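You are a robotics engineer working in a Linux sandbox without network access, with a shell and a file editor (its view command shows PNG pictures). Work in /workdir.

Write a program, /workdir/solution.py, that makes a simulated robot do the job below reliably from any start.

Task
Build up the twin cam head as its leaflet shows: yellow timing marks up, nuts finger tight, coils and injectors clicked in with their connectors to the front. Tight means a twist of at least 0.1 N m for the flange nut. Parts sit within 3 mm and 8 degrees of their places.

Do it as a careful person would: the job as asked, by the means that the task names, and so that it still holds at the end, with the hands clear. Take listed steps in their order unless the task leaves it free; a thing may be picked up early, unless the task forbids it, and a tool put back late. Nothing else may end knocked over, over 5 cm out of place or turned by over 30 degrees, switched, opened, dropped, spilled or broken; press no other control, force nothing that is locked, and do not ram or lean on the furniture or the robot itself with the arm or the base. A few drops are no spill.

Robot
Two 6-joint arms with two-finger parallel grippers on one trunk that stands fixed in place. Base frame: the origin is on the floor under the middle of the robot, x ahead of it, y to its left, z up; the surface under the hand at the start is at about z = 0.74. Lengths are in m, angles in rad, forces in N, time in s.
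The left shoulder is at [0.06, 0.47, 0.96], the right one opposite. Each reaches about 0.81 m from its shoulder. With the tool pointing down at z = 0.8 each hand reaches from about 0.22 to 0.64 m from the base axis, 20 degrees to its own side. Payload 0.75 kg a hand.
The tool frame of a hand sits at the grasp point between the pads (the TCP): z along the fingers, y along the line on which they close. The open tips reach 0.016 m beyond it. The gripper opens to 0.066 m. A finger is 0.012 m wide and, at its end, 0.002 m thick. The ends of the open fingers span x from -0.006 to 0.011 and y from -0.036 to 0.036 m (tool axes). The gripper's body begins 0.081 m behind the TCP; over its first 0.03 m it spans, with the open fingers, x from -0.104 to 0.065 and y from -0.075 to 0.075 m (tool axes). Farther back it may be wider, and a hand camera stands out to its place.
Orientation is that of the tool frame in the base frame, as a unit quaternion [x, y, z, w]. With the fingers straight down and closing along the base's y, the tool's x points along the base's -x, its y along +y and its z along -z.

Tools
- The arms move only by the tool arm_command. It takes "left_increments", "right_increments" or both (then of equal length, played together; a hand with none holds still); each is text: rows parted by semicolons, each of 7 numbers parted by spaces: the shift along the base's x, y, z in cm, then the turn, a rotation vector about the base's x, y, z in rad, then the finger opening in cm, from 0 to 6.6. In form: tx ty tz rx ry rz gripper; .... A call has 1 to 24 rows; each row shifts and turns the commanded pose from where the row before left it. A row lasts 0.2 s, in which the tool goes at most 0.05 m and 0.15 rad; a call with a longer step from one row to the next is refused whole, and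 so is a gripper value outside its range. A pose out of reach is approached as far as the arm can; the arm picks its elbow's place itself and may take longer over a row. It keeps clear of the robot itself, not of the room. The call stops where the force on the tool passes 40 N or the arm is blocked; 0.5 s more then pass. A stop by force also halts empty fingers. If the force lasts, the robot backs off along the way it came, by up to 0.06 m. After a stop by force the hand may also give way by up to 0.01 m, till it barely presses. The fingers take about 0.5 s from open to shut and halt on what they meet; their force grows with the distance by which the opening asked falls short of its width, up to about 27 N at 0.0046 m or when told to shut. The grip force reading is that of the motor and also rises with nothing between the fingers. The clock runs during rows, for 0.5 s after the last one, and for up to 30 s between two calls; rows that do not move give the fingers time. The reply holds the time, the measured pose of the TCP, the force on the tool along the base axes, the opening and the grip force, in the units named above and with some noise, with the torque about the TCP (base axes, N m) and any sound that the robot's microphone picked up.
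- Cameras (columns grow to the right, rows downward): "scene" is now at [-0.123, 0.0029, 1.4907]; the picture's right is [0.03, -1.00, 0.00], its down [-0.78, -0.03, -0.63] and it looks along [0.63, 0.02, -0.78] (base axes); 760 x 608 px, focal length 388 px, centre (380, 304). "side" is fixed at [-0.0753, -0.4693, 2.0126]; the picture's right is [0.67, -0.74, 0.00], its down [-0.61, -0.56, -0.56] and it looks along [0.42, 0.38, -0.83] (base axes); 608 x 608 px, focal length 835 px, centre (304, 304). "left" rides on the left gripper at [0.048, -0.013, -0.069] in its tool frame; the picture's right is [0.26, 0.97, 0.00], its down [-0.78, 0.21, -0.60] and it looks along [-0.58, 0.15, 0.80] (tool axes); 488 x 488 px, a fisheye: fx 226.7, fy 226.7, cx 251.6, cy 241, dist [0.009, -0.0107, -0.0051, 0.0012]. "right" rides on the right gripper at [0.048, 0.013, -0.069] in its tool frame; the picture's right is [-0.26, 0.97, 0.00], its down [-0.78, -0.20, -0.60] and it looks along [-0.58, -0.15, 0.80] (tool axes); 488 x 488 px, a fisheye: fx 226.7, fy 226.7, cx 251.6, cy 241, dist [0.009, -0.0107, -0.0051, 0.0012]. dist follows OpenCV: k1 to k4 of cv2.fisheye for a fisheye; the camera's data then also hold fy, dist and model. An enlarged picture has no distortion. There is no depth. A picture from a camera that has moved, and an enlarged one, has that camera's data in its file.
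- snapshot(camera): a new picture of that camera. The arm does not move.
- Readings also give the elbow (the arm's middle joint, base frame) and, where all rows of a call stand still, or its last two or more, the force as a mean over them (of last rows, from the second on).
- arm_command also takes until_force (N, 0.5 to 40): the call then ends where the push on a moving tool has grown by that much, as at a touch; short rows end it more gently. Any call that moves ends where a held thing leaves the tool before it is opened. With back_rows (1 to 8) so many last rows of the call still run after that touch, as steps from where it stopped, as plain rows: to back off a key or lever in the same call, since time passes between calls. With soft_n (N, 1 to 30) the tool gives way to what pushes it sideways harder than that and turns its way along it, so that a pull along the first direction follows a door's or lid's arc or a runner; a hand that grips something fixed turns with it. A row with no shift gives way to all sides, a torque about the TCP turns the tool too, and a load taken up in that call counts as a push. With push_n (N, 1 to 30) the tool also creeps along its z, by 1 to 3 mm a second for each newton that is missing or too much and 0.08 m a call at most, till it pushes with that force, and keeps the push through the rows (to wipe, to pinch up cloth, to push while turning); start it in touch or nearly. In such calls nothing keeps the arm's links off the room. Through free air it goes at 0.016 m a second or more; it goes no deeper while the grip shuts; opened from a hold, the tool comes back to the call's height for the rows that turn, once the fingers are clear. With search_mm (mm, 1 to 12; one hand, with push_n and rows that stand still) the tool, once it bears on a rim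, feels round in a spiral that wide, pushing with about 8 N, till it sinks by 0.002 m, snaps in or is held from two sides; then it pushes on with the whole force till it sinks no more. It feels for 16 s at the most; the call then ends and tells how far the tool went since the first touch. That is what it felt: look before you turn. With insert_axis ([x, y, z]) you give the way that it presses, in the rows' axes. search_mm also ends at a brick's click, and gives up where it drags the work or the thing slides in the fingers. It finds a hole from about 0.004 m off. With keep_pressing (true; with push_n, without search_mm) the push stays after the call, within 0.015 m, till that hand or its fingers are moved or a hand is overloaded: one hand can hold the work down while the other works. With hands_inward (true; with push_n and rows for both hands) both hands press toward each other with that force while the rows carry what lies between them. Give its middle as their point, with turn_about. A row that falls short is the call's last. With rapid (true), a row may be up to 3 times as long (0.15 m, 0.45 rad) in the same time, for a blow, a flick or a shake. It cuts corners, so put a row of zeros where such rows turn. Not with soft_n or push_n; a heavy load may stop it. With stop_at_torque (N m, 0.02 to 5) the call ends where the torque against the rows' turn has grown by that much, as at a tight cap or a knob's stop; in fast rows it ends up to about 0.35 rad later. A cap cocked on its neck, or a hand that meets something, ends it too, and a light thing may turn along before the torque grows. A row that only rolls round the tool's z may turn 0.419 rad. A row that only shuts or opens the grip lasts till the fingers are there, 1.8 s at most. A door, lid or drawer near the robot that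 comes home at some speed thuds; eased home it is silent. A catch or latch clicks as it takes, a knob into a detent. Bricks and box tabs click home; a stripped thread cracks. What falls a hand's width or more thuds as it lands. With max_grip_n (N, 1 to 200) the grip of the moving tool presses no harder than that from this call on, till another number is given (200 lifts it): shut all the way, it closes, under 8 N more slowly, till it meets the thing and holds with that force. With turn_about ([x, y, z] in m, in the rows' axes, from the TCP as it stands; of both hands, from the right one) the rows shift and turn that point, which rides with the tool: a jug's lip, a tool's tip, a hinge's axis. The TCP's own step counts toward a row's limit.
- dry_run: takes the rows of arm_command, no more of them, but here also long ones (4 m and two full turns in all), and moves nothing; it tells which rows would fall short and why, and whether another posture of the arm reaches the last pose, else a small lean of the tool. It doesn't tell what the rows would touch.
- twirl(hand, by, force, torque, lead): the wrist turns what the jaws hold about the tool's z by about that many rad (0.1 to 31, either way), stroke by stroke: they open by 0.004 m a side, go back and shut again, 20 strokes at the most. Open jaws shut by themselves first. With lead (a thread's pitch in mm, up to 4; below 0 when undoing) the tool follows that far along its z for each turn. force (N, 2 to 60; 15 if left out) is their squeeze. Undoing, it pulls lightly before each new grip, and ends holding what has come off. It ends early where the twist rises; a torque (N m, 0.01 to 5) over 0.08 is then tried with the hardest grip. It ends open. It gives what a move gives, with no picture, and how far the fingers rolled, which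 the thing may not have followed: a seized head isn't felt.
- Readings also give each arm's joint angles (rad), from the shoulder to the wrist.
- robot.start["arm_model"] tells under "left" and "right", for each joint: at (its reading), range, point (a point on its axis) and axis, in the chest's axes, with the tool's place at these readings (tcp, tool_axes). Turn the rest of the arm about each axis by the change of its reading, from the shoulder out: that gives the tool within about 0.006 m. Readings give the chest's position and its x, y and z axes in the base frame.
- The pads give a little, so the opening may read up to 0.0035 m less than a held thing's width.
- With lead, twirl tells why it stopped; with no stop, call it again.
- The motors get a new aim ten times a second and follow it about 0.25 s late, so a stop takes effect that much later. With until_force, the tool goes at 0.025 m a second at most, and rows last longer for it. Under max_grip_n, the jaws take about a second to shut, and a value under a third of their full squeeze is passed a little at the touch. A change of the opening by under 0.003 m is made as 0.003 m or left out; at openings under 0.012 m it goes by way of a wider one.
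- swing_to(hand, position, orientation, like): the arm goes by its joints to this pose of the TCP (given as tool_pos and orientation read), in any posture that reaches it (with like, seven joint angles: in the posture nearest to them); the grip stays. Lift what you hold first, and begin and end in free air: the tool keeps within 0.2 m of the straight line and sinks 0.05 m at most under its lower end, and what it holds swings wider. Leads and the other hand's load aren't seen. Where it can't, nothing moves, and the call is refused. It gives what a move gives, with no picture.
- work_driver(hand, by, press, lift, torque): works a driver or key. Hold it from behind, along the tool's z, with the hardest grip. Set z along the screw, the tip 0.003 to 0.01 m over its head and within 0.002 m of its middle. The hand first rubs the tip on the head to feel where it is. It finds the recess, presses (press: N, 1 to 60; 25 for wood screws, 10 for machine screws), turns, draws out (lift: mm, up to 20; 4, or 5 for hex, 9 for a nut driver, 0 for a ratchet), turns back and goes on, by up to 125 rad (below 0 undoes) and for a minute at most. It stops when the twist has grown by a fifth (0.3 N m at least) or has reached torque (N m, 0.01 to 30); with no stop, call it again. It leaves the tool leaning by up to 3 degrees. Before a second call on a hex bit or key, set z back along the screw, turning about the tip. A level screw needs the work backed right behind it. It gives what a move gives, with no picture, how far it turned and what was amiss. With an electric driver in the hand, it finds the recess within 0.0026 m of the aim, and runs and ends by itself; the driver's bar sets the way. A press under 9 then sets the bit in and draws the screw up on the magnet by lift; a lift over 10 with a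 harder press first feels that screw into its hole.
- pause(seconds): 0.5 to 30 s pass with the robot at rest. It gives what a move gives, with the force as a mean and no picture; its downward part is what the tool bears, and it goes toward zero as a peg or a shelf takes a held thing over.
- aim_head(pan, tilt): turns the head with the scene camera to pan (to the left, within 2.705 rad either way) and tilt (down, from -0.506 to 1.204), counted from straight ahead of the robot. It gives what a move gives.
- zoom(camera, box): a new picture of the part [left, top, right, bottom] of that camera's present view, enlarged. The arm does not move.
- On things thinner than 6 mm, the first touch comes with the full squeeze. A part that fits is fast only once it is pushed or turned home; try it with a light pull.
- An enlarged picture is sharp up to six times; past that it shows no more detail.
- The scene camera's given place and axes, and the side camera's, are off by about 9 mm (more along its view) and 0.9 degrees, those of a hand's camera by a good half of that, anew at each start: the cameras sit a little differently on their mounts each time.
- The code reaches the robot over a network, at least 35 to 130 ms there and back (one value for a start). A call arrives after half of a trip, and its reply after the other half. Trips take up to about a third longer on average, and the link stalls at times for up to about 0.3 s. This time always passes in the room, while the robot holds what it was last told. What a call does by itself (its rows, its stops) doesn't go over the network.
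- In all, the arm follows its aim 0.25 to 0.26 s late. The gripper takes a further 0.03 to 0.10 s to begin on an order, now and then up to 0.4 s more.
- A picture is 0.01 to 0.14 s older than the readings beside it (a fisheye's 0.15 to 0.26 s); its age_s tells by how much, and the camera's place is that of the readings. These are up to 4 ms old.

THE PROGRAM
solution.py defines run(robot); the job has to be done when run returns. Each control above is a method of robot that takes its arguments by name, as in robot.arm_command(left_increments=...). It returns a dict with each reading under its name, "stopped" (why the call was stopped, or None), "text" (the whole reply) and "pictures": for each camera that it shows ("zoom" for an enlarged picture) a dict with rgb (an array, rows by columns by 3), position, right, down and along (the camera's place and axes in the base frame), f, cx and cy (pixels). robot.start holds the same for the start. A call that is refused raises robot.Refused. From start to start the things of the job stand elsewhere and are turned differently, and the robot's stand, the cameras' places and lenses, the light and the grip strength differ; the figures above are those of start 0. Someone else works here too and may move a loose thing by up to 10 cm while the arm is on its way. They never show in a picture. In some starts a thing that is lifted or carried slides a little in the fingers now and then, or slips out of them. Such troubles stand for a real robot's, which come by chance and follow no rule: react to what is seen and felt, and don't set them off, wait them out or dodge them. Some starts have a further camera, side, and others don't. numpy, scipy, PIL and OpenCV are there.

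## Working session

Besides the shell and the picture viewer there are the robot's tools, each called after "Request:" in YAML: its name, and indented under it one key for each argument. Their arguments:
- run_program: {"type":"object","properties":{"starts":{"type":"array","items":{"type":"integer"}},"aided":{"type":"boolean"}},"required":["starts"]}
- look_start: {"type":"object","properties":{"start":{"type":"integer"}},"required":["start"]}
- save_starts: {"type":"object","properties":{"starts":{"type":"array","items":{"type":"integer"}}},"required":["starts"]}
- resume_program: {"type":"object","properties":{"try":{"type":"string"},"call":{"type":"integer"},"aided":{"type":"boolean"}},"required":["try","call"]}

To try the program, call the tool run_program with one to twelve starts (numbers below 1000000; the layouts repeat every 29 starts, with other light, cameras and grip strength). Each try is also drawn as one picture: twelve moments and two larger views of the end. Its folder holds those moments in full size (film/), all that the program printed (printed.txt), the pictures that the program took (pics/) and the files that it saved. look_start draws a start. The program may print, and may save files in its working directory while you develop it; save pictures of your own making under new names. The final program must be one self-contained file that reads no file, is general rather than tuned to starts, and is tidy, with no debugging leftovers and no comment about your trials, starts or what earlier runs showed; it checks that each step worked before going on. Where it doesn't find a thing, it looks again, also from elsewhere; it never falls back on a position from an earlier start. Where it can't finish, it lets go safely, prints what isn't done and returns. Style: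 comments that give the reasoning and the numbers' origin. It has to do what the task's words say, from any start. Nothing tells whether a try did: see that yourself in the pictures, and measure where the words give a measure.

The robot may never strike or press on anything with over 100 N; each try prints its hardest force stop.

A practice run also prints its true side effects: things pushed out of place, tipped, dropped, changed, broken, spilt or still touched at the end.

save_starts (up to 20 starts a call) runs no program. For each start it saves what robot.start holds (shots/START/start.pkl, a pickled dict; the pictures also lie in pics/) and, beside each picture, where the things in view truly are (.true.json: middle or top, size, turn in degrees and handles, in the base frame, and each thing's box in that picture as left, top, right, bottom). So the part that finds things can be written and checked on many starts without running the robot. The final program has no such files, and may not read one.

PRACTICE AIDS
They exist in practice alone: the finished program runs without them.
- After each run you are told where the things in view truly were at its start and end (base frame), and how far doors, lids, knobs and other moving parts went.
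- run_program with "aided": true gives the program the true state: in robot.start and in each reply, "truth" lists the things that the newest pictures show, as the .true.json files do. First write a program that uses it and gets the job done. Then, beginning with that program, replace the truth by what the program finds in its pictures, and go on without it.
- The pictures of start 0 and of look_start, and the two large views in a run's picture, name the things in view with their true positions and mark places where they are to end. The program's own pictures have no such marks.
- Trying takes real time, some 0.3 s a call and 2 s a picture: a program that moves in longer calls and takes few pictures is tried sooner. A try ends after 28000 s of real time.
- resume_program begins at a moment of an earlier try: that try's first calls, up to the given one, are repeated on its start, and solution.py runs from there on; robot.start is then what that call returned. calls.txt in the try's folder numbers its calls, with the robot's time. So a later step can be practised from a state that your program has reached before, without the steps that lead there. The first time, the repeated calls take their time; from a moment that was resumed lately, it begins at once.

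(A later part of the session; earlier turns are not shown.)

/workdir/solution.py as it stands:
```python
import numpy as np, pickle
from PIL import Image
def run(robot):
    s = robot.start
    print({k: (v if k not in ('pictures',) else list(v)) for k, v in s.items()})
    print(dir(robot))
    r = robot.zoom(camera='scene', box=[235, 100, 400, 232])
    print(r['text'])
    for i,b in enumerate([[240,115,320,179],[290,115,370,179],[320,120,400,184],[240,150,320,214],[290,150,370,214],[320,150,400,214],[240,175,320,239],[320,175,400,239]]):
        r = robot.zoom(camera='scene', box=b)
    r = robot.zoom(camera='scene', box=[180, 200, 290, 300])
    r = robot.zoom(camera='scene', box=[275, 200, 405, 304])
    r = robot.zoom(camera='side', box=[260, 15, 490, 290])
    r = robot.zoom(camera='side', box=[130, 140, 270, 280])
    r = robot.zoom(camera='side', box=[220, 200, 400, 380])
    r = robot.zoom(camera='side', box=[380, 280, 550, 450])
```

View /workdir/tmp/a.png

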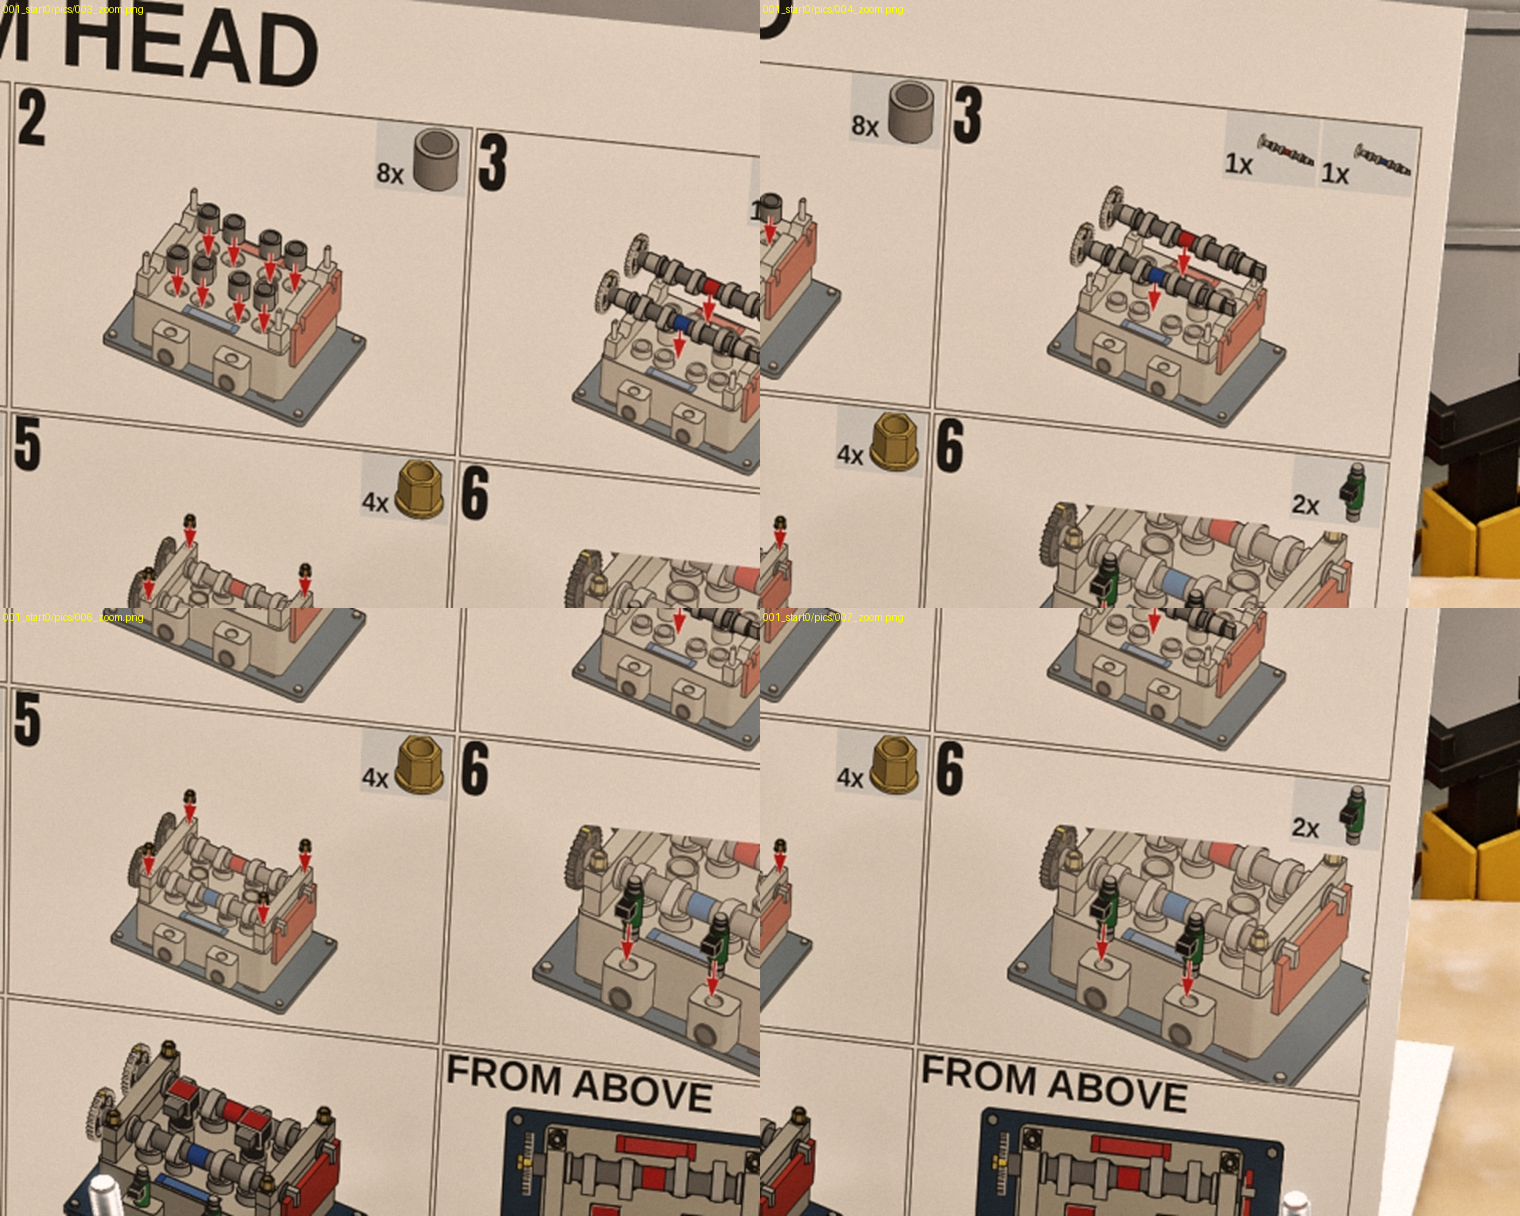

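View /workdir/tmp/b.png

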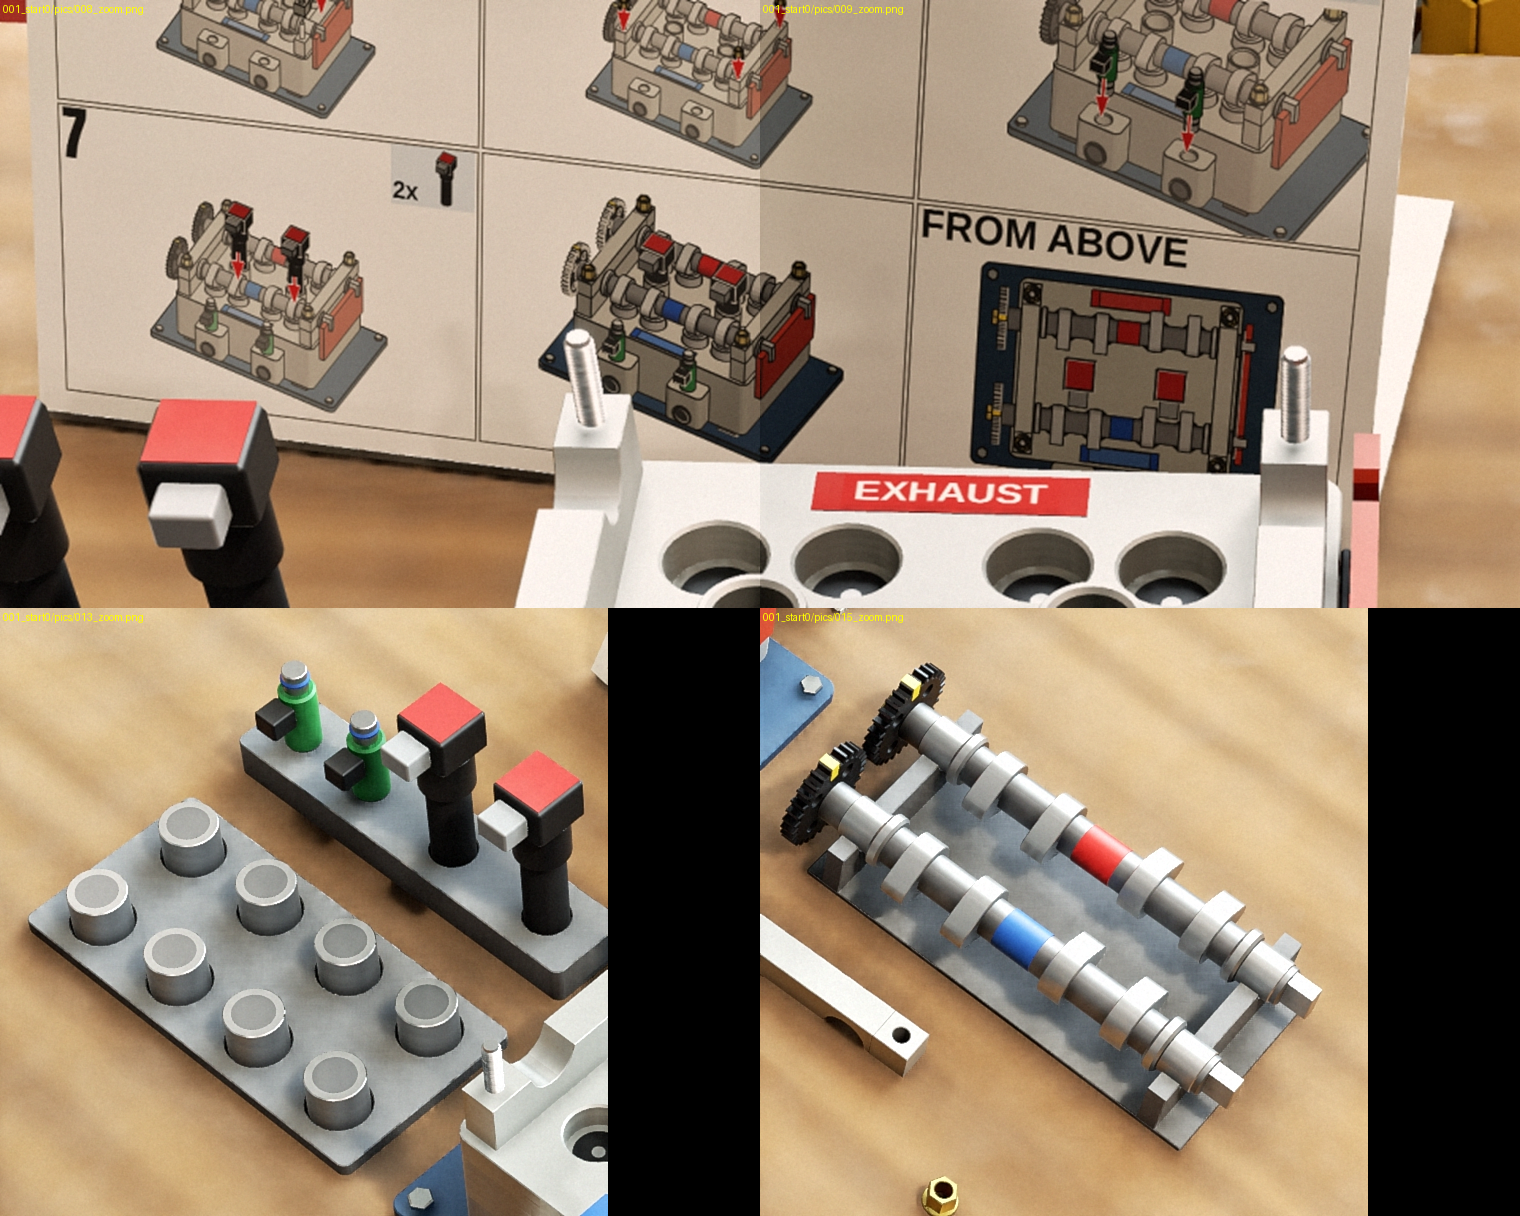

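View /workdir/tmp/c.png

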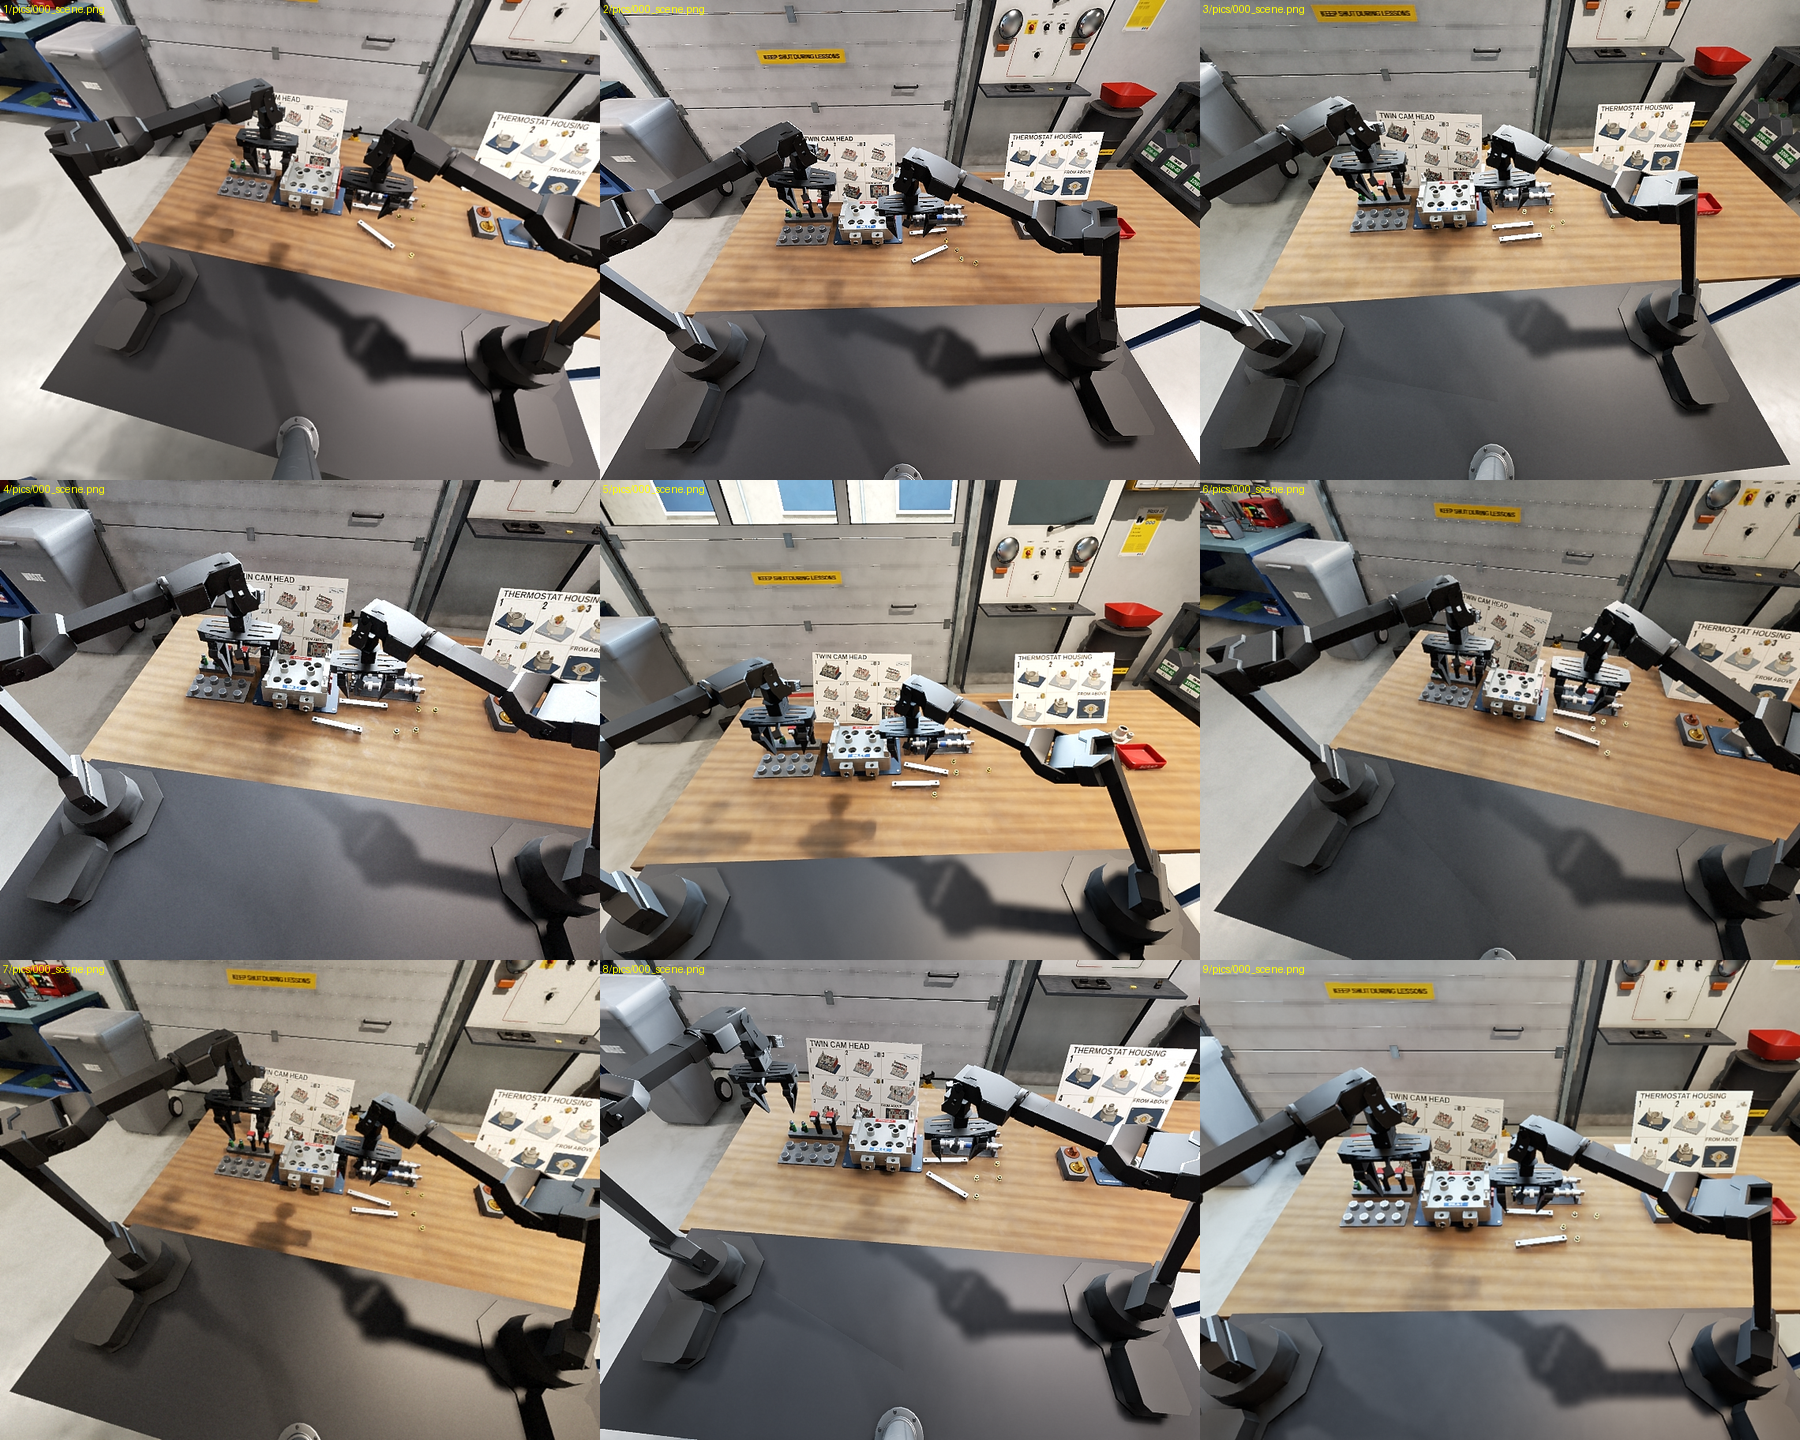

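```bash
cd /workdir; cat > t1.py <<'EOF'
import json,glob,pickle,numpy as np
for s in range(15):
    d=pickle.load(open(f'shots/{s}/start.pkl','rb'))
    th={}
    for f in glob.glob(f'shots/{s}/pics/*.true.json'):
        for t in json.load(open(f))['things']:
            th[(t['name'],tuple(t.get('centre',t.get('top'))))]=t
    p=d['pictures']['scene']
    print('start',s,list(d['pictures']),'scene',np.round(p['position'],3),'f',p['f'],p['rgb'].shape,'head',d['head pan, tilt'],'chest',d['chest position'],'L',d['left_tool_pos'],'R',d['right_tool_pos'], 'fish',d['pictures']['left']['f'],d['pictures']['left']['cx'],d['pictures']['left']['cy'],d['pictures']['left']['rgb'].shape)
    names=sorted(set(k[0] for k in th))
    for n in names:
        L=[t for k,t in sorted(th.items()) if k[0]==n]
        if n=='bucket tappet': L=[L[0],L[-1]]
        print('   ',n,L[0].get('size'),[(t.get('centre'),t.get('yaw'),) + ((t['tilt'],) if t.get('tilt') else ()) for t in L])
EOF
python3 t1.py
```

```text
start 0 ['scene', 'right', 'left', 'side'] scene [-0.123  0.003  1.491] f 388.2 (608, 760, 3) head [0.035, 0.892] chest [0.0001, 0.0, 0.9601] L [0.2709, 0.7635, 1.0389] R [0.337, -0.1022, 1.0093] fish 226.7 251.6 241.0 (488, 488, 3)
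    bearing bridge [0.018, 0.16, 0.018] [([0.46, -0.064, 0.749], -8.0), ([0.545, -0.1, 0.749], 2.0)]
    blue banded camshaft [0.254, 0.057, 0.057] [([0.619, -0.18, 0.773], -90.0)]
    bucket tappet [0.027, 0.027, 0.024] [([0.525, 0.325, 0.755], -90.0), ([0.581, 0.481, 0.755], -90.0)]
    flange nut [0.017, 0.017, 0.013] [([0.385, -0.308, 0.746], -127.0), ([0.435, -0.249, 0.746], -79.0), ([0.452, -0.297, 0.746], -50.0), ([0.5, -0.233, 0.746], -56.0)]
    red banded camshaft [0.254, 0.057, 0.057] [([0.683, -0.18, 0.773], -90.0)]
start 1 ['scene', 'right', 'left', 'side'] scene [-0.13   0.016  1.485] f 307.1 (608, 760, 3) head [0.209, 0.967] chest [-0.0001, 0.0, 0.96] L [0.3651, 0.204, 1.042] R [0.2806, -0.0668, 1.0425] fish 226.7 251.6 241.0 (488, 488, 3)
    bearing bridge [0.018, 0.16, 0.018] [([0.431, -0.155, 0.749], -35.0), ([0.557, -0.137, 0.749], 0.0)]
    blue banded camshaft [0.254, 0.057, 0.057] [([0.619, -0.18, 0.773], -90.0)]
    bucket tappet [0.027, 0.027, 0.024] [([0.525, 0.325, 0.755], -90.0), ([0.581, 0.481, 0.755], -90.0)]
    flange nut [0.017, 0.017, 0.013] [([0.37, -0.285, 0.746], -67.0), ([0.541, -0.296, 0.746], -99.0), ([0.543, -0.244, 0.746], -82.0), ([0.621, -0.342, 0.746], -93.0)]
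    red banded camshaft [0.254, 0.057, 0.057] [([0.683, -0.18, 0.773], -90.0)]
start 2 ['scene', 'right', 'left', 'side'] scene [-0.121 -0.     1.493] f 298.6 (608, 760, 3) head [-0.003, 0.862] chest [0.0, 0.0001, 0.9598] L [0.3468, 0.2348, 1.0823] R [0.2855, -0.0351, 1.0468] fish 226.7 251.6 241.0 (488, 488, 3)
    bearing bridge [0.018, 0.16, 0.018] [([0.434, -0.126, 0.749], 26.0), ([0.553, -0.13, 0.749], 7.0)]
    blue banded camshaft [0.254, 0.057, 0.057] [([0.619, -0.18, 0.773], -90.0)]
    bucket tappet [0.027, 0.027, 0.024] [([0.525, 0.325, 0.755], -90.0), ([0.581, 0.481, 0.755], -90.0)]
    flange nut [0.017, 0.017, 0.013] [([0.391, -0.3, 0.746], -60.0), ([0.411, -0.247, 0.746], -116.0), ([0.456, -0.238, 0.746], -116.0), ([0.509, -0.202, 0.746], -104.0)]
    red banded camshaft [0.254, 0.057, 0.057] [([0.683, -0.18, 0.773], -90.0)]
start 3 ['scene', 'right', 'left', 'side'] scene [-0.127 -0.006  1.486] f 313.8 (608, 760, 3) head [-0.072, 0.953] chest [0.0001, -0.0001, 0.96] L [0.3474, 0.2334, 1.0748] R [0.3449, -0.0686, 1.0088] fish 226.7 251.6 241.0 (488, 488, 3)
    bearing bridge [0.018, 0.16, 0.018] [([0.425, -0.143, 0.749], 4.0), ([0.485, -0.119, 0.749], 3.0)]
    blue banded camshaft [0.254, 0.057, 0.057] [([0.619, -0.18, 0.773], -90.0)]
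    bucket tappet [0.027, 0.027, 0.024] [([0.525, 0.325, 0.755], -90.0), ([0.581, 0.481, 0.755], -90.0)]
    flange nut [0.017, 0.017, 0.013] [([0.471, -0.276, 0.746], -98.0), ([0.495, -0.321, 0.746], -88.0), ([0.56, -0.288, 0.746], -100.0), ([0.562, -0.177, 0.746], -108.0)]
    red banded camshaft [0.254, 0.057, 0.057] [([0.683, -0.18, 0.773], -90.0)]
start 4 ['scene', 'right', 'left', 'side'] scene [-0.123  0.012  1.491] f 370.8 (608, 760, 3) head [0.14, 0.885] chest [0.0001, 0.0001, 0.96] L [0.3024, 0.185, 1.0825] R [0.3444, -0.0673, 1.009] fish 226.7 251.6 241.0 (488, 488, 3)
    bearing bridge [0.018, 0.16, 0.018] [([0.447, -0.023, 0.749], -8.0), ([0.55, -0.105, 0.749], 0.0)]
    blue banded camshaft [0.254, 0.057, 0.057] [([0.619, -0.18, 0.773], -90.0)]
    bucket tappet [0.027, 0.027, 0.024] [([0.525, 0.325, 0.755], -90.0), ([0.581, 0.481, 0.755], -90.0)]
    flange nut [0.017, 0.017, 0.013] [([0.454, -0.212, 0.746], -63.0), ([0.47, -0.273, 0.746], -112.0), ([0.561, -0.29, 0.746], -56.0), ([0.563, -0.345, 0.746], -70.0)]
    red banded camshaft [0.254, 0.057, 0.057] [([0.683, -0.18, 0.773], -90.0)]
start 5 ['scene', 'right', 'left', 'side'] scene [-0.111 -0.002  1.51 ] f 337.2 (608, 760, 3) head [-0.019, 0.679] chest [-0.0001, 0.0002, 0.9599] L [0.3388, 0.2459, 1.0555] R [0.3487, -0.0414, 1.0086] fish 226.7 251.6 241.0 (488, 488, 3)
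    bearing bridge [0.018, 0.16, 0.018] [([0.45, -0.068, 0.749], 0.0), ([0.516, -0.11, 0.749], -16.0)]
    blue banded camshaft [0.254, 0.057, 0.057] [([0.619, -0.18, 0.773], -90.0)]
    bucket tappet [0.027, 0.027, 0.024] [([0.525, 0.325, 0.755], -90.0), ([0.581, 0.481, 0.755], -90.0)]
    flange nut [0.017, 0.017, 0.013] [([0.41, -0.129, 0.746], -71.0), ([0.501, -0.219, 0.746], -52.0), ([0.507, -0.339, 0.746], -104.0), ([0.553, -0.219, 0.746], -112.0)]
    red banded camshaft [0.254, 0.057, 0.057] [([0.683, -0.18, 0.773], -90.0)]
start 6 ['scene', 'right', 'left', 'side'] scene [-0.125  0.018  1.491] f 314.8 (608, 760, 3) head [0.209, 0.888] chest [0.0001, -0.0001, 0.96] L [0.2926, 0.2002, 1.0946] R [0.2814, -0.0654, 1.0813] fish 226.7 251.6 241.0 (488, 488, 3)
    bearing bridge [0.018, 0.16, 0.018] [([0.452, -0.143, 0.749], -11.0), ([0.552, -0.128, 0.749], -3.0)]
    blue banded camshaft [0.254, 0.057, 0.057] [([0.619, -0.18, 0.773], -90.0)]
    bucket tappet [0.027, 0.027, 0.024] [([0.525, 0.325, 0.755], -90.0), ([0.581, 0.481, 0.755], -90.0)]
    flange nut [0.017, 0.017, 0.013] [([0.41, -0.251, 0.746], -121.0), ([0.508, -0.203, 0.746], -100.0), ([0.552, -0.242, 0.746], -109.0), ([0.559, -0.325, 0.746], -81.0)]
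    red banded camshaft [0.254, 0.057, 0.057] [([0.683, -0.18, 0.773], -90.0)]
start 7 ['scene', 'right', 'left', 'side'] scene [-0.126  0.018  1.489] f 313.6 (608, 760, 3) head [0.218, 0.915] chest [-0.0002, 0.0001, 0.9599] L [0.3383, 0.2467, 1.0981] R [0.3483, -0.0467, 1.0086] fish 226.7 251.6 241.0 (488, 488, 3)
    bearing bridge [0.018, 0.16, 0.018] [([0.436, -0.138, 0.749], 5.0), ([0.496, -0.115, 0.749], -11.0)]
    blue banded camshaft [0.254, 0.057, 0.057] [([0.619, -0.18, 0.773], -90.0)]
    bucket tappet [0.027, 0.027, 0.024] [([0.525, 0.325, 0.755], -90.0), ([0.581, 0.481, 0.755], -90.0)]
    flange nut [0.017, 0.017, 0.013] [([0.407, -0.303, 0.746], -55.0), ([0.463, -0.278, 0.746], -112.0), ([0.557, -0.314, 0.746], -115.0), ([0.559, -0.261, 0.746], -110.0)]
    red banded camshaft [0.254, 0.057, 0.057] [([0.683, -0.18, 0.773], -90.0)]
start 8 ['scene', 'right', 'left', 'side'] scene [-0.129  0.007  1.484] f 340.6 (608, 760, 3) head [0.086, 0.979] chest [0.0002, -0.0, 0.96] L [0.4381, 0.3653, 1.0468] R [0.3385, -0.0938, 1.0097] fish 226.7 251.6 241.0 (488, 488, 3)
    bearing bridge [0.018, 0.16, 0.018] [([0.445, -0.106, 0.749], -34.0), ([0.555, -0.102, 0.749], 5.0)]
    blue banded camshaft [0.254, 0.057, 0.057] [([0.619, -0.18, 0.773], -90.0)]
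    bucket tappet [0.027, 0.027, 0.024] [([0.525, 0.325, 0.755], -90.0), ([0.581, 0.481, 0.755], -90.0)]
    flange nut [0.017, 0.017, 0.013] [([0.408, -0.205, 0.746], -89.0), ([0.489, -0.212, 0.746], -97.0), ([0.494, -0.292, 0.746], -63.0), ([0.561, -0.292, 0.746], -107.0)]
    red banded camshaft [0.254, 0.057, 0.057] [([0.683, -0.18, 0.773], -90.0)]
start 9 ['scene', 'right', 'left', 'side'] scene [-0.118 -0.     1.498] f 383.6 (608, 760, 3) head [-0.002, 0.805] chest [0.0, -0.0001, 0.9601] L [0.3001, 0.1889, 1.1107] R [0.3466, -0.0626, 1.0094] fish 226.7 251.6 241.0 (488, 488, 3)
    bearing bridge [0.018, 0.16, 0.018] [([0.431, -0.138, 0.749], 8.0), ([0.549, -0.109, 0.749], -4.0)]
    blue banded camshaft [0.254, 0.057, 0.057] [([0.619, -0.18, 0.773], -90.0)]
    bucket tappet [0.027, 0.027, 0.024] [([0.525, 0.325, 0.755], -90.0), ([0.581, 0.481, 0.755], -90.0)]
    flange nut [0.017, 0.017, 0.013] [([0.444, -0.254, 0.746], -87.0), ([0.492, -0.218, 0.746], -100.0), ([0.538, -0.338, 0.746], -63.0), ([0.545, -0.265, 0.746], -77.0)]
    red banded camshaft [0.254, 0.057, 0.057] [([0.683, -0.18, 0.773], -90.0)]
start 10 ['scene', 'right', 'left', 'side'] scene [-0.119  0.008  1.497] f 382.3 (608, 760, 3) head [0.091, 0.822] chest [-0.0001, 0.0, 0.9601] L [0.3804, 0.2716, 1.0611] R [0.3461, -0.0637, 1.0088] fish 226.7 251.6 241.0 (488, 488, 3)
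    bearing bridge [0.018, 0.16, 0.018] [([0.473, -0.126, 0.749], -1.0), ([0.531, -0.121, 0.749], -3.0)]
    blue banded camshaft [0.254, 0.057, 0.057] [([0.619, -0.18, 0.773], -90.0)]
    bucket tappet [0.027, 0.027, 0.024] [([0.525, 0.325, 0.755], -90.0), ([0.581, 0.481, 0.755], -90.0)]
    flange nut [0.017, 0.017, 0.013] [([0.4, -0.183, 0.746], -73.0), ([0.429, -0.265, 0.746], -59.0), ([0.546, -0.26, 0.746], -106.0), ([0.614, -0.337, 0.746], -107.0)]
    red banded camshaft [0.254, 0.057, 0.057] [([0.683, -0.18, 0.773], -90.0)]
start 11 ['scene', 'right', 'left', 'side'] scene [-0.118 -0.005  1.499] f 322.2 (608, 760, 3) head [-0.056, 0.799] chest [-0.0003, 0.0001, 0.96] L [0.3264, 0.2626, 1.1261] R [0.2774, -0.0778, 1.0612] fish 226.7 251.6 241.0 (488, 488, 3)
    bearing bridge [0.018, 0.16, 0.018] [([0.413, -0.006, 0.749], 3.0), ([0.557, -0.113, 0.749], 3.0)]
    blue banded camshaft [0.254, 0.057, 0.057] [([0.619, -0.18, 0.773], -90.0)]
    bucket tappet [0.027, 0.027, 0.024] [([0.525, 0.325, 0.755], -90.0), ([0.581, 0.481, 0.755], -90.0)]
    flange nut [0.017, 0.017, 0.013] [([0.451, -0.16, 0.746], -102.0), ([0.47, -0.309, 0.746], -67.0), ([0.509, -0.229, 0.746], -66.0), ([0.525, -0.309, 0.746], -121.0)]
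    red banded camshaft [0.254, 0.057, 0.057] [([0.683, -0.18, 0.773], -90.0)]
start 12 ['scene', 'right', 'left', 'side'] scene [-0.114  0.005  1.504] f 322.5 (608, 760, 3) head [0.059, 0.738] chest [0.0002, 0.0, 0.9599] L [0.3696, 0.318, 1.0826] R [0.3444, -0.0703, 1.0089] fish 226.7 251.6 241.0 (488, 488, 3)
    bearing bridge [0.018, 0.16, 0.018] [([0.425, -0.091, 0.749], -20.0), ([0.503, -0.091, 0.749], 12.0)]
    blue banded camshaft [0.254, 0.057, 0.057] [([0.619, -0.18, 0.773], -90.0)]
    bucket tappet [0.027, 0.027, 0.024] [([0.525, 0.325, 0.755], -90.0), ([0.581, 0.481, 0.755], -90.0)]
    flange nut [0.017, 0.017, 0.013] [([0.446, -0.215, 0.746], -101.0), ([0.472, -0.282, 0.746], -96.0), ([0.509, -0.339, 0.746], -91.0), ([0.546, -0.233, 0.746], -93.0)]
    red banded camshaft [0.254, 0.057, 0.057] [([0.683, -0.18, 0.773], -90.0)]
start 13 ['scene', 'right', 'left', 'side'] scene [-0.119  0.023  1.501] f 348.9 (608, 760, 3) head [0.253, 0.775] chest [0.0002, 0.0002, 0.9598] L [0.3316, 0.2558, 1.0763] R [0.3397, -0.0913, 1.0093] fish 226.7 251.6 241.0 (488, 488, 3)
    bearing bridge [0.018, 0.16, 0.018] [([0.457, -0.151, 0.749], -27.0), ([0.552, -0.147, 0.749], -6.0)]
    blue banded camshaft [0.254, 0.057, 0.057] [([0.619, -0.18, 0.773], -90.0)]
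    bucket tappet [0.027, 0.027, 0.024] [([0.525, 0.325, 0.755], -90.0), ([0.581, 0.481, 0.755], -90.0)]
    flange nut [0.017, 0.017, 0.013] [([0.47, -0.274, 0.746], -99.0), ([0.509, -0.294, 0.746], -98.0), ([0.544, -0.257, 0.746], -103.0), ([0.557, -0.294, 0.746], -97.0)]
    red banded camshaft [0.254, 0.057, 0.057] [([0.683, -0.18, 0.773], -90.0)]
start 14 ['scene', 'right', 'left', 'side'] scene [-0.128  0.006  1.485] f 390.7 (608, 760, 3) head [0.07, 0.956] chest [-0.0, -0.0001, 0.9602] L [0.3997, 0.323, 1.0582] R [0.3437, -0.0751, 1.0092] fish 226.7 251.6 241.0 (488, 488, 3)
    bearing bridge [0.018, 0.16, 0.018] [([0.457, -0.108, 0.749], 17.0), ([0.559, -0.142, 0.749], 0.0)]
    blue banded camshaft [0.254, 0.057, 0.057] [([0.619, -0.18, 0.773], -90.0)]
    bucket tappet [0.027, 0.027, 0.024] [([0.525, 0.325, 0.755], -90.0), ([0.581, 0.481, 0.755], -90.0)]
    flange nut [0.017, 0.017, 0.013] [([0.435, -0.214, 0.746], -124.0), ([0.442, -0.267, 0.746], -94.0), ([0.521, -0.195, 0.746], -88.0), ([0.543, -0.339, 0.746], -113.0)]
    red banded camshaft [0.254, 0.057, 0.057] [([0.683, -0.18, 0.773], -90.0)]
```

```bash
cd /workdir; cat > t2.py <<'EOF'
import json,numpy as np
def cam(f): return json.load(open(f))
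def ray(c,u,v):
    d=np.array(c['along'])+np.array(c['right'])*(u-c['cx'])/c['f']+np.array(c['down'])*(v-c['cy'])/c['f']
    return np.array(c['position']),d/np.linalg.norm(d)
def tri(rs):
    A=sum(np.eye(3)-np.outer(d,d) for p,d in rs); b=sum((np.eye(3)-np.outer(d,d))@p for p,d in rs)
    x=np.linalg.solve(A,b); return np.round(x,4),[round(np.linalg.norm(np.cross(x-p,d)),4) for p,d in rs]
a=cam('runs/001_start0/pics/011_zoom.json'); b=cam('runs/001_start0/pics/012_zoom.json')
print(a,b)
for n,p,q in [('stud far left',(151,63),(133,403)),('stud far right',(592,73),(311,527)),('stud near left',(98,288),(13,502)),('bore',(236,199),(141,481)),('bore',(317,200),(174,503)),('bore',(434,202),(221,538)),('bore',(517,203),(256,562)),('bore n',(208,342),(67,544)),('bore n',(295,343),(100,568)),('tube',(259,232),(119,508)),('tube',(467,236),(201,568))]:
    print(n,tri([ray(a,*p),ray(b,*q)]))
a=cam('runs/001_start0/pics/010_zoom.json'); b=cam('runs/001_start0/pics/013_zoom.json')
for n,p,q in [('tap',(142,480),(97,284)),('tap',(545,391),(427,396)),('inj',(194,194),(293,62)),('inj',(300,196),(363,112)),('coil',(397,120),(441,104)),('coil',(539,124),(538,174))]:
    print(n,tri([ray(a,*p),ray(b,*q)]))
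EOF
python3 t2.py; python3 -c "
import pickle
d=pickle.load(open('/workdir/shots/0/start.pkl','rb')); print(d.keys()); print({k:v for k,v in d['pictures']['left'].items() if k!='rgb'})"
```

```text
{'position': [-0.123, 0.0029, 1.4907], 'right': [0.0344, -0.9994, 0.0], 'down': [-0.7774, -0.0267, -0.6284], 'along': [0.6281, 0.0216, -0.7779], 'f': 2269.7, 'cx': 613.8, 'cy': 608.0, 'age_s': 0.026} {'position': [-0.0753, -0.4693, 2.0126], 'right': [0.6717, -0.7409, 0.0], 'down': [-0.6129, -0.5556, -0.5619], 'along': [0.4162, 0.3774, -0.8272], 'f': 1845.6, 'cx': 147.0, 'cy': 639.0, 'age_s': 0.026}
stud far left (array([0.6704, 0.2259, 0.869 ]), [np.float64(0.007), np.float64(0.007)])
stud far right (array([0.6697, 0.0349, 0.8691]), [np.float64(0.0067), np.float64(0.0067)])
stud near left (array([0.5297, 0.225 , 0.8689]), [np.float64(0.0059), np.float64(0.0059)])
bore (array([0.6455, 0.1935, 0.8155]), [np.float64(0.0058), np.float64(0.0058)])
bore (array([0.6471, 0.1578, 0.8147]), [np.float64(0.0057), np.float64(0.0057)])
bore (array([0.6457, 0.105 , 0.8157]), [np.float64(0.0062), np.float64(0.0062)])
bore (array([0.6467, 0.0682, 0.8153]), [np.float64(0.0062), np.float64(0.0062)])
bore n (array([0.5566, 0.1936, 0.8145]), [np.float64(0.0052), np.float64(0.0052)])
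bore n (array([0.5569, 0.1569, 0.8147]), [np.float64(0.0052), np.float64(0.0052)])
tube (array([0.5987, 0.1745, 0.8387]), [np.float64(0.0054), np.float64(0.0054)])
tube (array([0.5987, 0.0859, 0.8385]), [np.float64(0.0058), np.float64(0.0058)])
tap (array([0.533 , 0.4922, 0.7554]), [np.float64(0.0056), np.float64(0.0056)])
tap (array([0.5881, 0.3334, 0.757 ]), [np.float64(0.0064), np.float64(0.0064)])
inj (array([0.665 , 0.4962, 0.7971]), [np.float64(0.0071), np.float64(0.0071)])
inj (array([0.6646, 0.4489, 0.7976]), [np.float64(0.007), np.float64(0.007)])
coil (array([0.6645, 0.3935, 0.8414]), [np.float64(0.0066), np.float64(0.0066)])
coil (array([0.6637, 0.3326, 0.8415]), [np.float64(0.0066), np.float64(0.0066)])
dict_keys(['stopped', 'text', 't', 'left_tool_pos', 'left_orientation', 'left_force', 'left_ft_torque', 'left_gripper_width', 'left_grip_force', 'left_joint angles', 'left_elbow', 'right_tool_pos', 'right_orientation', 'right_force', 'right_ft_torque', 'right_gripper_width', 'right_grip_force', 'right_joint angles', 'right_elbow', 'chest position', 'chest axes', 'head pan, tilt', 'pictures', 'arm_model'])
{'position': array([0.2244, 0.7507, 1.1094]), 'right': array([-0.2594,  0.9657, -0.0038]), 'down': array([0.7785, 0.2115, 0.5909]), 'along': array([ 0.5715,  0.1503, -0.8067]), 'f': 226.7, 'cx': 251.6, 'cy': 241.0, 'fy': 226.7, 'dist': array([ 0.009 , -0.0107, -0.0051,  0.0012]), 'model': 'fisheye', 'age_s': 0.221}
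```

```bash
cd /workdir; cat > lib0.py <<'EOF'
import numpy as np, pickle, time, os
from scipy.spatial.transform import Rotation as Rot
np.set_printoptions(precision=4, suppress=True, linewidth=200)
DOWN=np.diag([-1.,1,-1])
def rz(a): return Rot.from_rotvec([0,0,a]).as_matrix()
def ry(a): return Rot.from_rotvec([0,a,0]).as_matrix()
def rx(a): return Rot.from_rotvec([a,0,0]).as_matrix()
def ori(az,tilt,roll=0): return rz(np.radians(az))@ry(-np.radians(tilt))@DOWN@rz(np.radians(roll))
LOG=[]
def log(tag,r):
    d={k:v for k,v in r.items() if k!='pictures'}; d['tag']=tag
    d['pictures']={k:{a:b for a,b in p.items() if a!='rgb'} for k,p in r.get('pictures',{}).items()}
    LOG.append(d)
class Arm:
    def __init__(s,robot,side):
        s.r=robot; s.side=side; s.last=robot.start
        s.p,s.R=s.read(); s.g=6.6
    def read(s,r=None):
        r=r or s.last
        return np.array(r[s.side+'_tool_pos']),Rot.from_quat(r[s.side+'_orientation']).as_matrix()
    def rows(s,rows,**kw):
        txt=';'.join(' '.join('%.5f'%x for x in w) for w in rows)
        s.last=s.r.arm_command(**{s.side+'_increments':txt},**kw); log('move',s.last); return s.last
    def go(s,p=None,R=None,g=None,step=0.04,hold=0,**kw):
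        p=s.p if p is None else np.array(p,float); R=s.R if R is None else R
        if g is not None: s.g=g
        dp=p-s.p; dr=Rot.from_matrix(R@s.R.T).as_rotvec()
        n=int(max(1,np.ceil(np.linalg.norm(dp)/step),np.ceil(np.linalg.norm(dr)/0.14)))
        rows=[list(dp*100/n)+list(dr/n)+[s.g]]*n+[[0]*6+[s.g]]*hold
        for i in range(0,len(rows),24): r=s.rows(rows[i:i+24],**kw)
        s.p,s.R=p,R
        return r
    def show(s,tag=''):
        p,R=s.read()
        print(tag,s.side,'t',s.last['t'],'err mm',(p-s.p)*1000,'rot deg',np.degrees(Rot.from_matrix(R@s.R.T).as_rotvec()).round(2),'F',s.last[s.side+'_force'],'q',s.last[s.side+'_joint angles'],s.last['stopped'])
EOF
cat lib0.py - > solution.py <<'EOF'
def run(robot):
    print(os.getcwd(), os.listdir('.'), os.path.exists('/workdir/lib0.py'))
    L=Arm(robot,'left'); Rr=Arm(robot,'right')
    t=time.time(); r=L.go([0.42,0.30,1.0],ori(-20,10)); print('real',time.time()-t, list(r['pictures']), r['text']); L.show()
    for i in range(3):
        t=time.time(); r=L.go(); L.show('still'); print('real',time.time()-t,list(r['pictures']))
    for i in range(4):
        t=time.time(); r=L.go(L.p+[0.001,0,0]); L.show('x+1'); print('real',time.time()-t,list(r['pictures']))
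    t=time.time(); r=robot.pause(seconds=1.0); print('pause real',time.time()-t,list(r['pictures']),r['text'])
    t=time.time(); r=robot.snapshot(camera='left'); print('snap real',time.time()-t,list(r['pictures']),r['text'])
    t=time.time(); r=robot.zoom(camera='left',box=[150,120,350,320]); print('zoom real',time.time()-t,list(r['pictures']),r['text'],{k:v for k,v in r['pictures']['zoom'].items() if k!='rgb'})
    t=time.time(); r=robot.dry_run(left_increments='10 -10 0 0 0 0 6.6;10 -10 -10 0 0 0 6.6'); print('dry real',time.time()-t,r)
    t=time.time(); r=robot.aim_head(pan=0.17,tilt=0.75); print('aim real',time.time()-t,list(r['pictures']),r['text'])
    t=time.time(); r=robot.swing_to(hand='right',position=[0.35,-0.1,0.95],orientation=list(Rot.from_matrix(ori(60,70)).as_quat())); print('swing real',time.time()-t,list(r['pictures']),r['text'])
    r=robot.snapshot(camera='scene')
    r=robot.snapshot(camera='left')
    r=robot.snapshot(camera='right')
    r=robot.snapshot(camera='side')
EOF
```

```text
(no output)
```

Request:
run_program:
  starts: [0]

```text
start 0: the program ran to its end; ended at 16 s after 18 calls; force stops 0; side effects: none; picture: runs/003_start0/film.png
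truly, at the start (base frame, m): bucket tappet middle [0.525, 0.325, 0.755], turned -90.0 degrees; bucket tappet middle [0.525, 0.377, 0.755], turned -90.0 degrees; bucket tappet middle [0.525, 0.429, 0.755], turned -90.0 degrees; bucket tappet middle [0.525, 0.481, 0.755], turned -90.0 degrees; bucket tappet middle [0.581, 0.325, 0.755], turned -90.0 degrees; bucket tappet middle [0.581, 0.377, 0.755], turned -90.0 degrees; bucket tappet middle [0.581, 0.429, 0.755], turned -90.0 degrees; bucket tappet middle [0.581, 0.481, 0.755], turned -90.0 degrees; blue banded camshaft middle [0.619, -0.18, 0.773], turned -90.0 degrees; red banded camshaft middle [0.683, -0.18, 0.773], turned -90.0 degrees; bearing bridge middle [0.46, -0.064, 0.749], turned -8.0 degrees; bearing bridge middle [0.545, -0.1, 0.749], turned 2.0 degrees; flange nut middle [0.435, -0.249, 0.746], turned -79.0 degrees; flange nut middle [0.452, -0.297, 0.746], turned -50.0 degrees; flange nut middle [0.5, -0.233, 0.746], turned -56.0 degrees; flange nut middle [0.385, -0.308, 0.746], turned -127.0 degrees
truly, at the end (base frame, m): bucket tappet middle [0.525, 0.325, 0.755], turned -90.0 degrees; bucket tappet middle [0.525, 0.377, 0.755], turned -90.0 degrees; bucket tappet middle [0.525, 0.429, 0.755], turned -90.0 degrees; bucket tappet middle [0.525, 0.481, 0.755], turned -90.0 degrees; bucket tappet middle [0.581, 0.325, 0.755], turned -90.0 degrees; bucket tappet middle [0.581, 0.377, 0.755], turned -90.0 degrees; bucket tappet middle [0.581, 0.429, 0.755], turned -90.0 degrees; bucket tappet middle [0.581, 0.481, 0.755], turned -90.0 degrees; blue banded camshaft middle [0.619, -0.18, 0.773], turned -90.0 degrees; red banded camshaft middle [0.683, -0.18, 0.773], turned -90.0 degrees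; bearing bridge middle [0.46, -0.064, 0.749], turned -8.0 degrees; bearing bridge middle [0.545, -0.1, 0.749], turned 2.0 degrees; flange nut middle [0.435, -0.249, 0.746], turned -79.0 degrees; flange nut middle [0.452, -0.297, 0.746], turned -50.0 degrees; flange nut middle [0.5, -0.233, 0.746], turned -56.0 degrees; flange nut middle [0.385, -0.308, 0.746], turned -127.0 degrees
]]
head pan, tilt: [0.035, 0.892]
snap real 0.6426494121551514 ['left'] taken
zoom real 0.47824692726135254 ['zoom'] 2.04 times; it has an f, cx and cy of its own {'position': array([0.3608, 0.3076, 1.06  ]), 'right': array([ 0.0955,  0.9952, -0.0194]), 'down': array([ 0.6941, -0.0526,  0.718 ]), 'along': array([ 0.7135, -0.0821, -0.6959]), 'f': 462.6, 'cx': 248.4, 'cy': 301.4, 'age_s': 0.205}
dry real 0.13239359855651855 {'stopped': None, 'text': 'left hand would fall short: row 2 (row 2: the arm is stretched; short by 0.083 m and 0.0 rad; no clear posture reaches the last pose from here; it does with the tool turned by [-0.175, -0.489, -0.017] rad about the base axes)', 'left hand would fall short': 'row 2 (row 2: the arm is stretched; short by 0.083 m and 0.0 rad; no clear posture reaches the last pose from here; it does with the tool turned by [-0.175, -0.489, -0.017] rad about the base axes)', 'pictures': {}}
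aim real 0.5433404445648193 [] t: 12.2
left_tool_pos: [0.42, 0.3014, 0.9986]
left_orientation: [0.175, 0.981, -0.003, 0.081]
left_force: [-6.0, 2.8, -2.7]
left_ft_torque: [0.01, 0.07, 0.03]
left_gripper_width: 0.066
left_grip_force: 0.0
left_joint angles: [0.457, 0.044, 0.0, 1.733, -0.042, 1.21, 0.115]
left_elbow: [0.125, 0.438, 1.2568]
right_tool_pos: [0.337, -0.1023, 1.0093]
right_orientation: [-0.003, 1.0, -0.01, -0.008]
right_force: [-0.6, -0.6, -0.6]
right_ft_torque: [0.07, 0.02, 0.0]
right_gripper_width: 0.066
right_grip_force: 0.1
right_joint angles: [0.925, 0.377, 0.0, 1.22, 0.002, 1.569, 0.918]
right_elbow: [0.1599, -0.338, 1.217]
chest position: [0.0001, 0.0, 0.9601]
chest axes: [[1.0, 0.0, 0.0], [0.0, 1.0, 0.0], [0.0, 0.0, 1.0]]
head pan, tilt: [0.171, 0.749]
swing real 1.5589783191680908 [] t: 15.4
left_tool_pos: [0.4201, 0.3014, 0.9986]
left_orientation: [0.175, 0.981, -0.003, 0.081]
left_force: [-7.1, 3.3, -2.2]
left_ft_torque: [0.01, 0.09, 0.0]
left_gripper_width: 0.066
left_grip_force: 0.1
left_joint angles: [0.457, 0.044, 0.0, 1.733, -0.042, 1.21, 0.115]
left_elbow: [0.125, 0.438, 1.2568]
right_tool_pos: [0.3484, -0.0994, 0.938]
right_orientation: [-0.415, 0.716, 0.283, 0.484]
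right_force: [3.0, 6.2, -2.3]
right_ft_torque: [-0.11, -0.02, -0.05]
right_gripper_width: 0.066
right_grip_force: 0.1
right_joint angles: [0.815, 0.145, 0.0, 2.332, -0.431, -0.559, 0.286]
right_elbow: [0.1299, -0.395, 1.2479]
chest position: [0.0001, 0.0, 0.9601]
chest axes: [[1.0, 0.0, 0.0], [0.0, 1.0, 0.0], [0.0, 0.0, 1.0]]
head pan, tilt: [0.171, 0.749]
```

```bash
cd /workdir; cat runs/002_start0/printed.txt | cut -c1-1200; ls runs/002_start0/pics runs/002_start0
```

```text
cat: runs/002_start0/printed.txt: No such file or directory
ls: cannot access 'runs/002_start0/pics': No such file or directory
ls: cannot access 'runs/002_start0': No such file or directory
```

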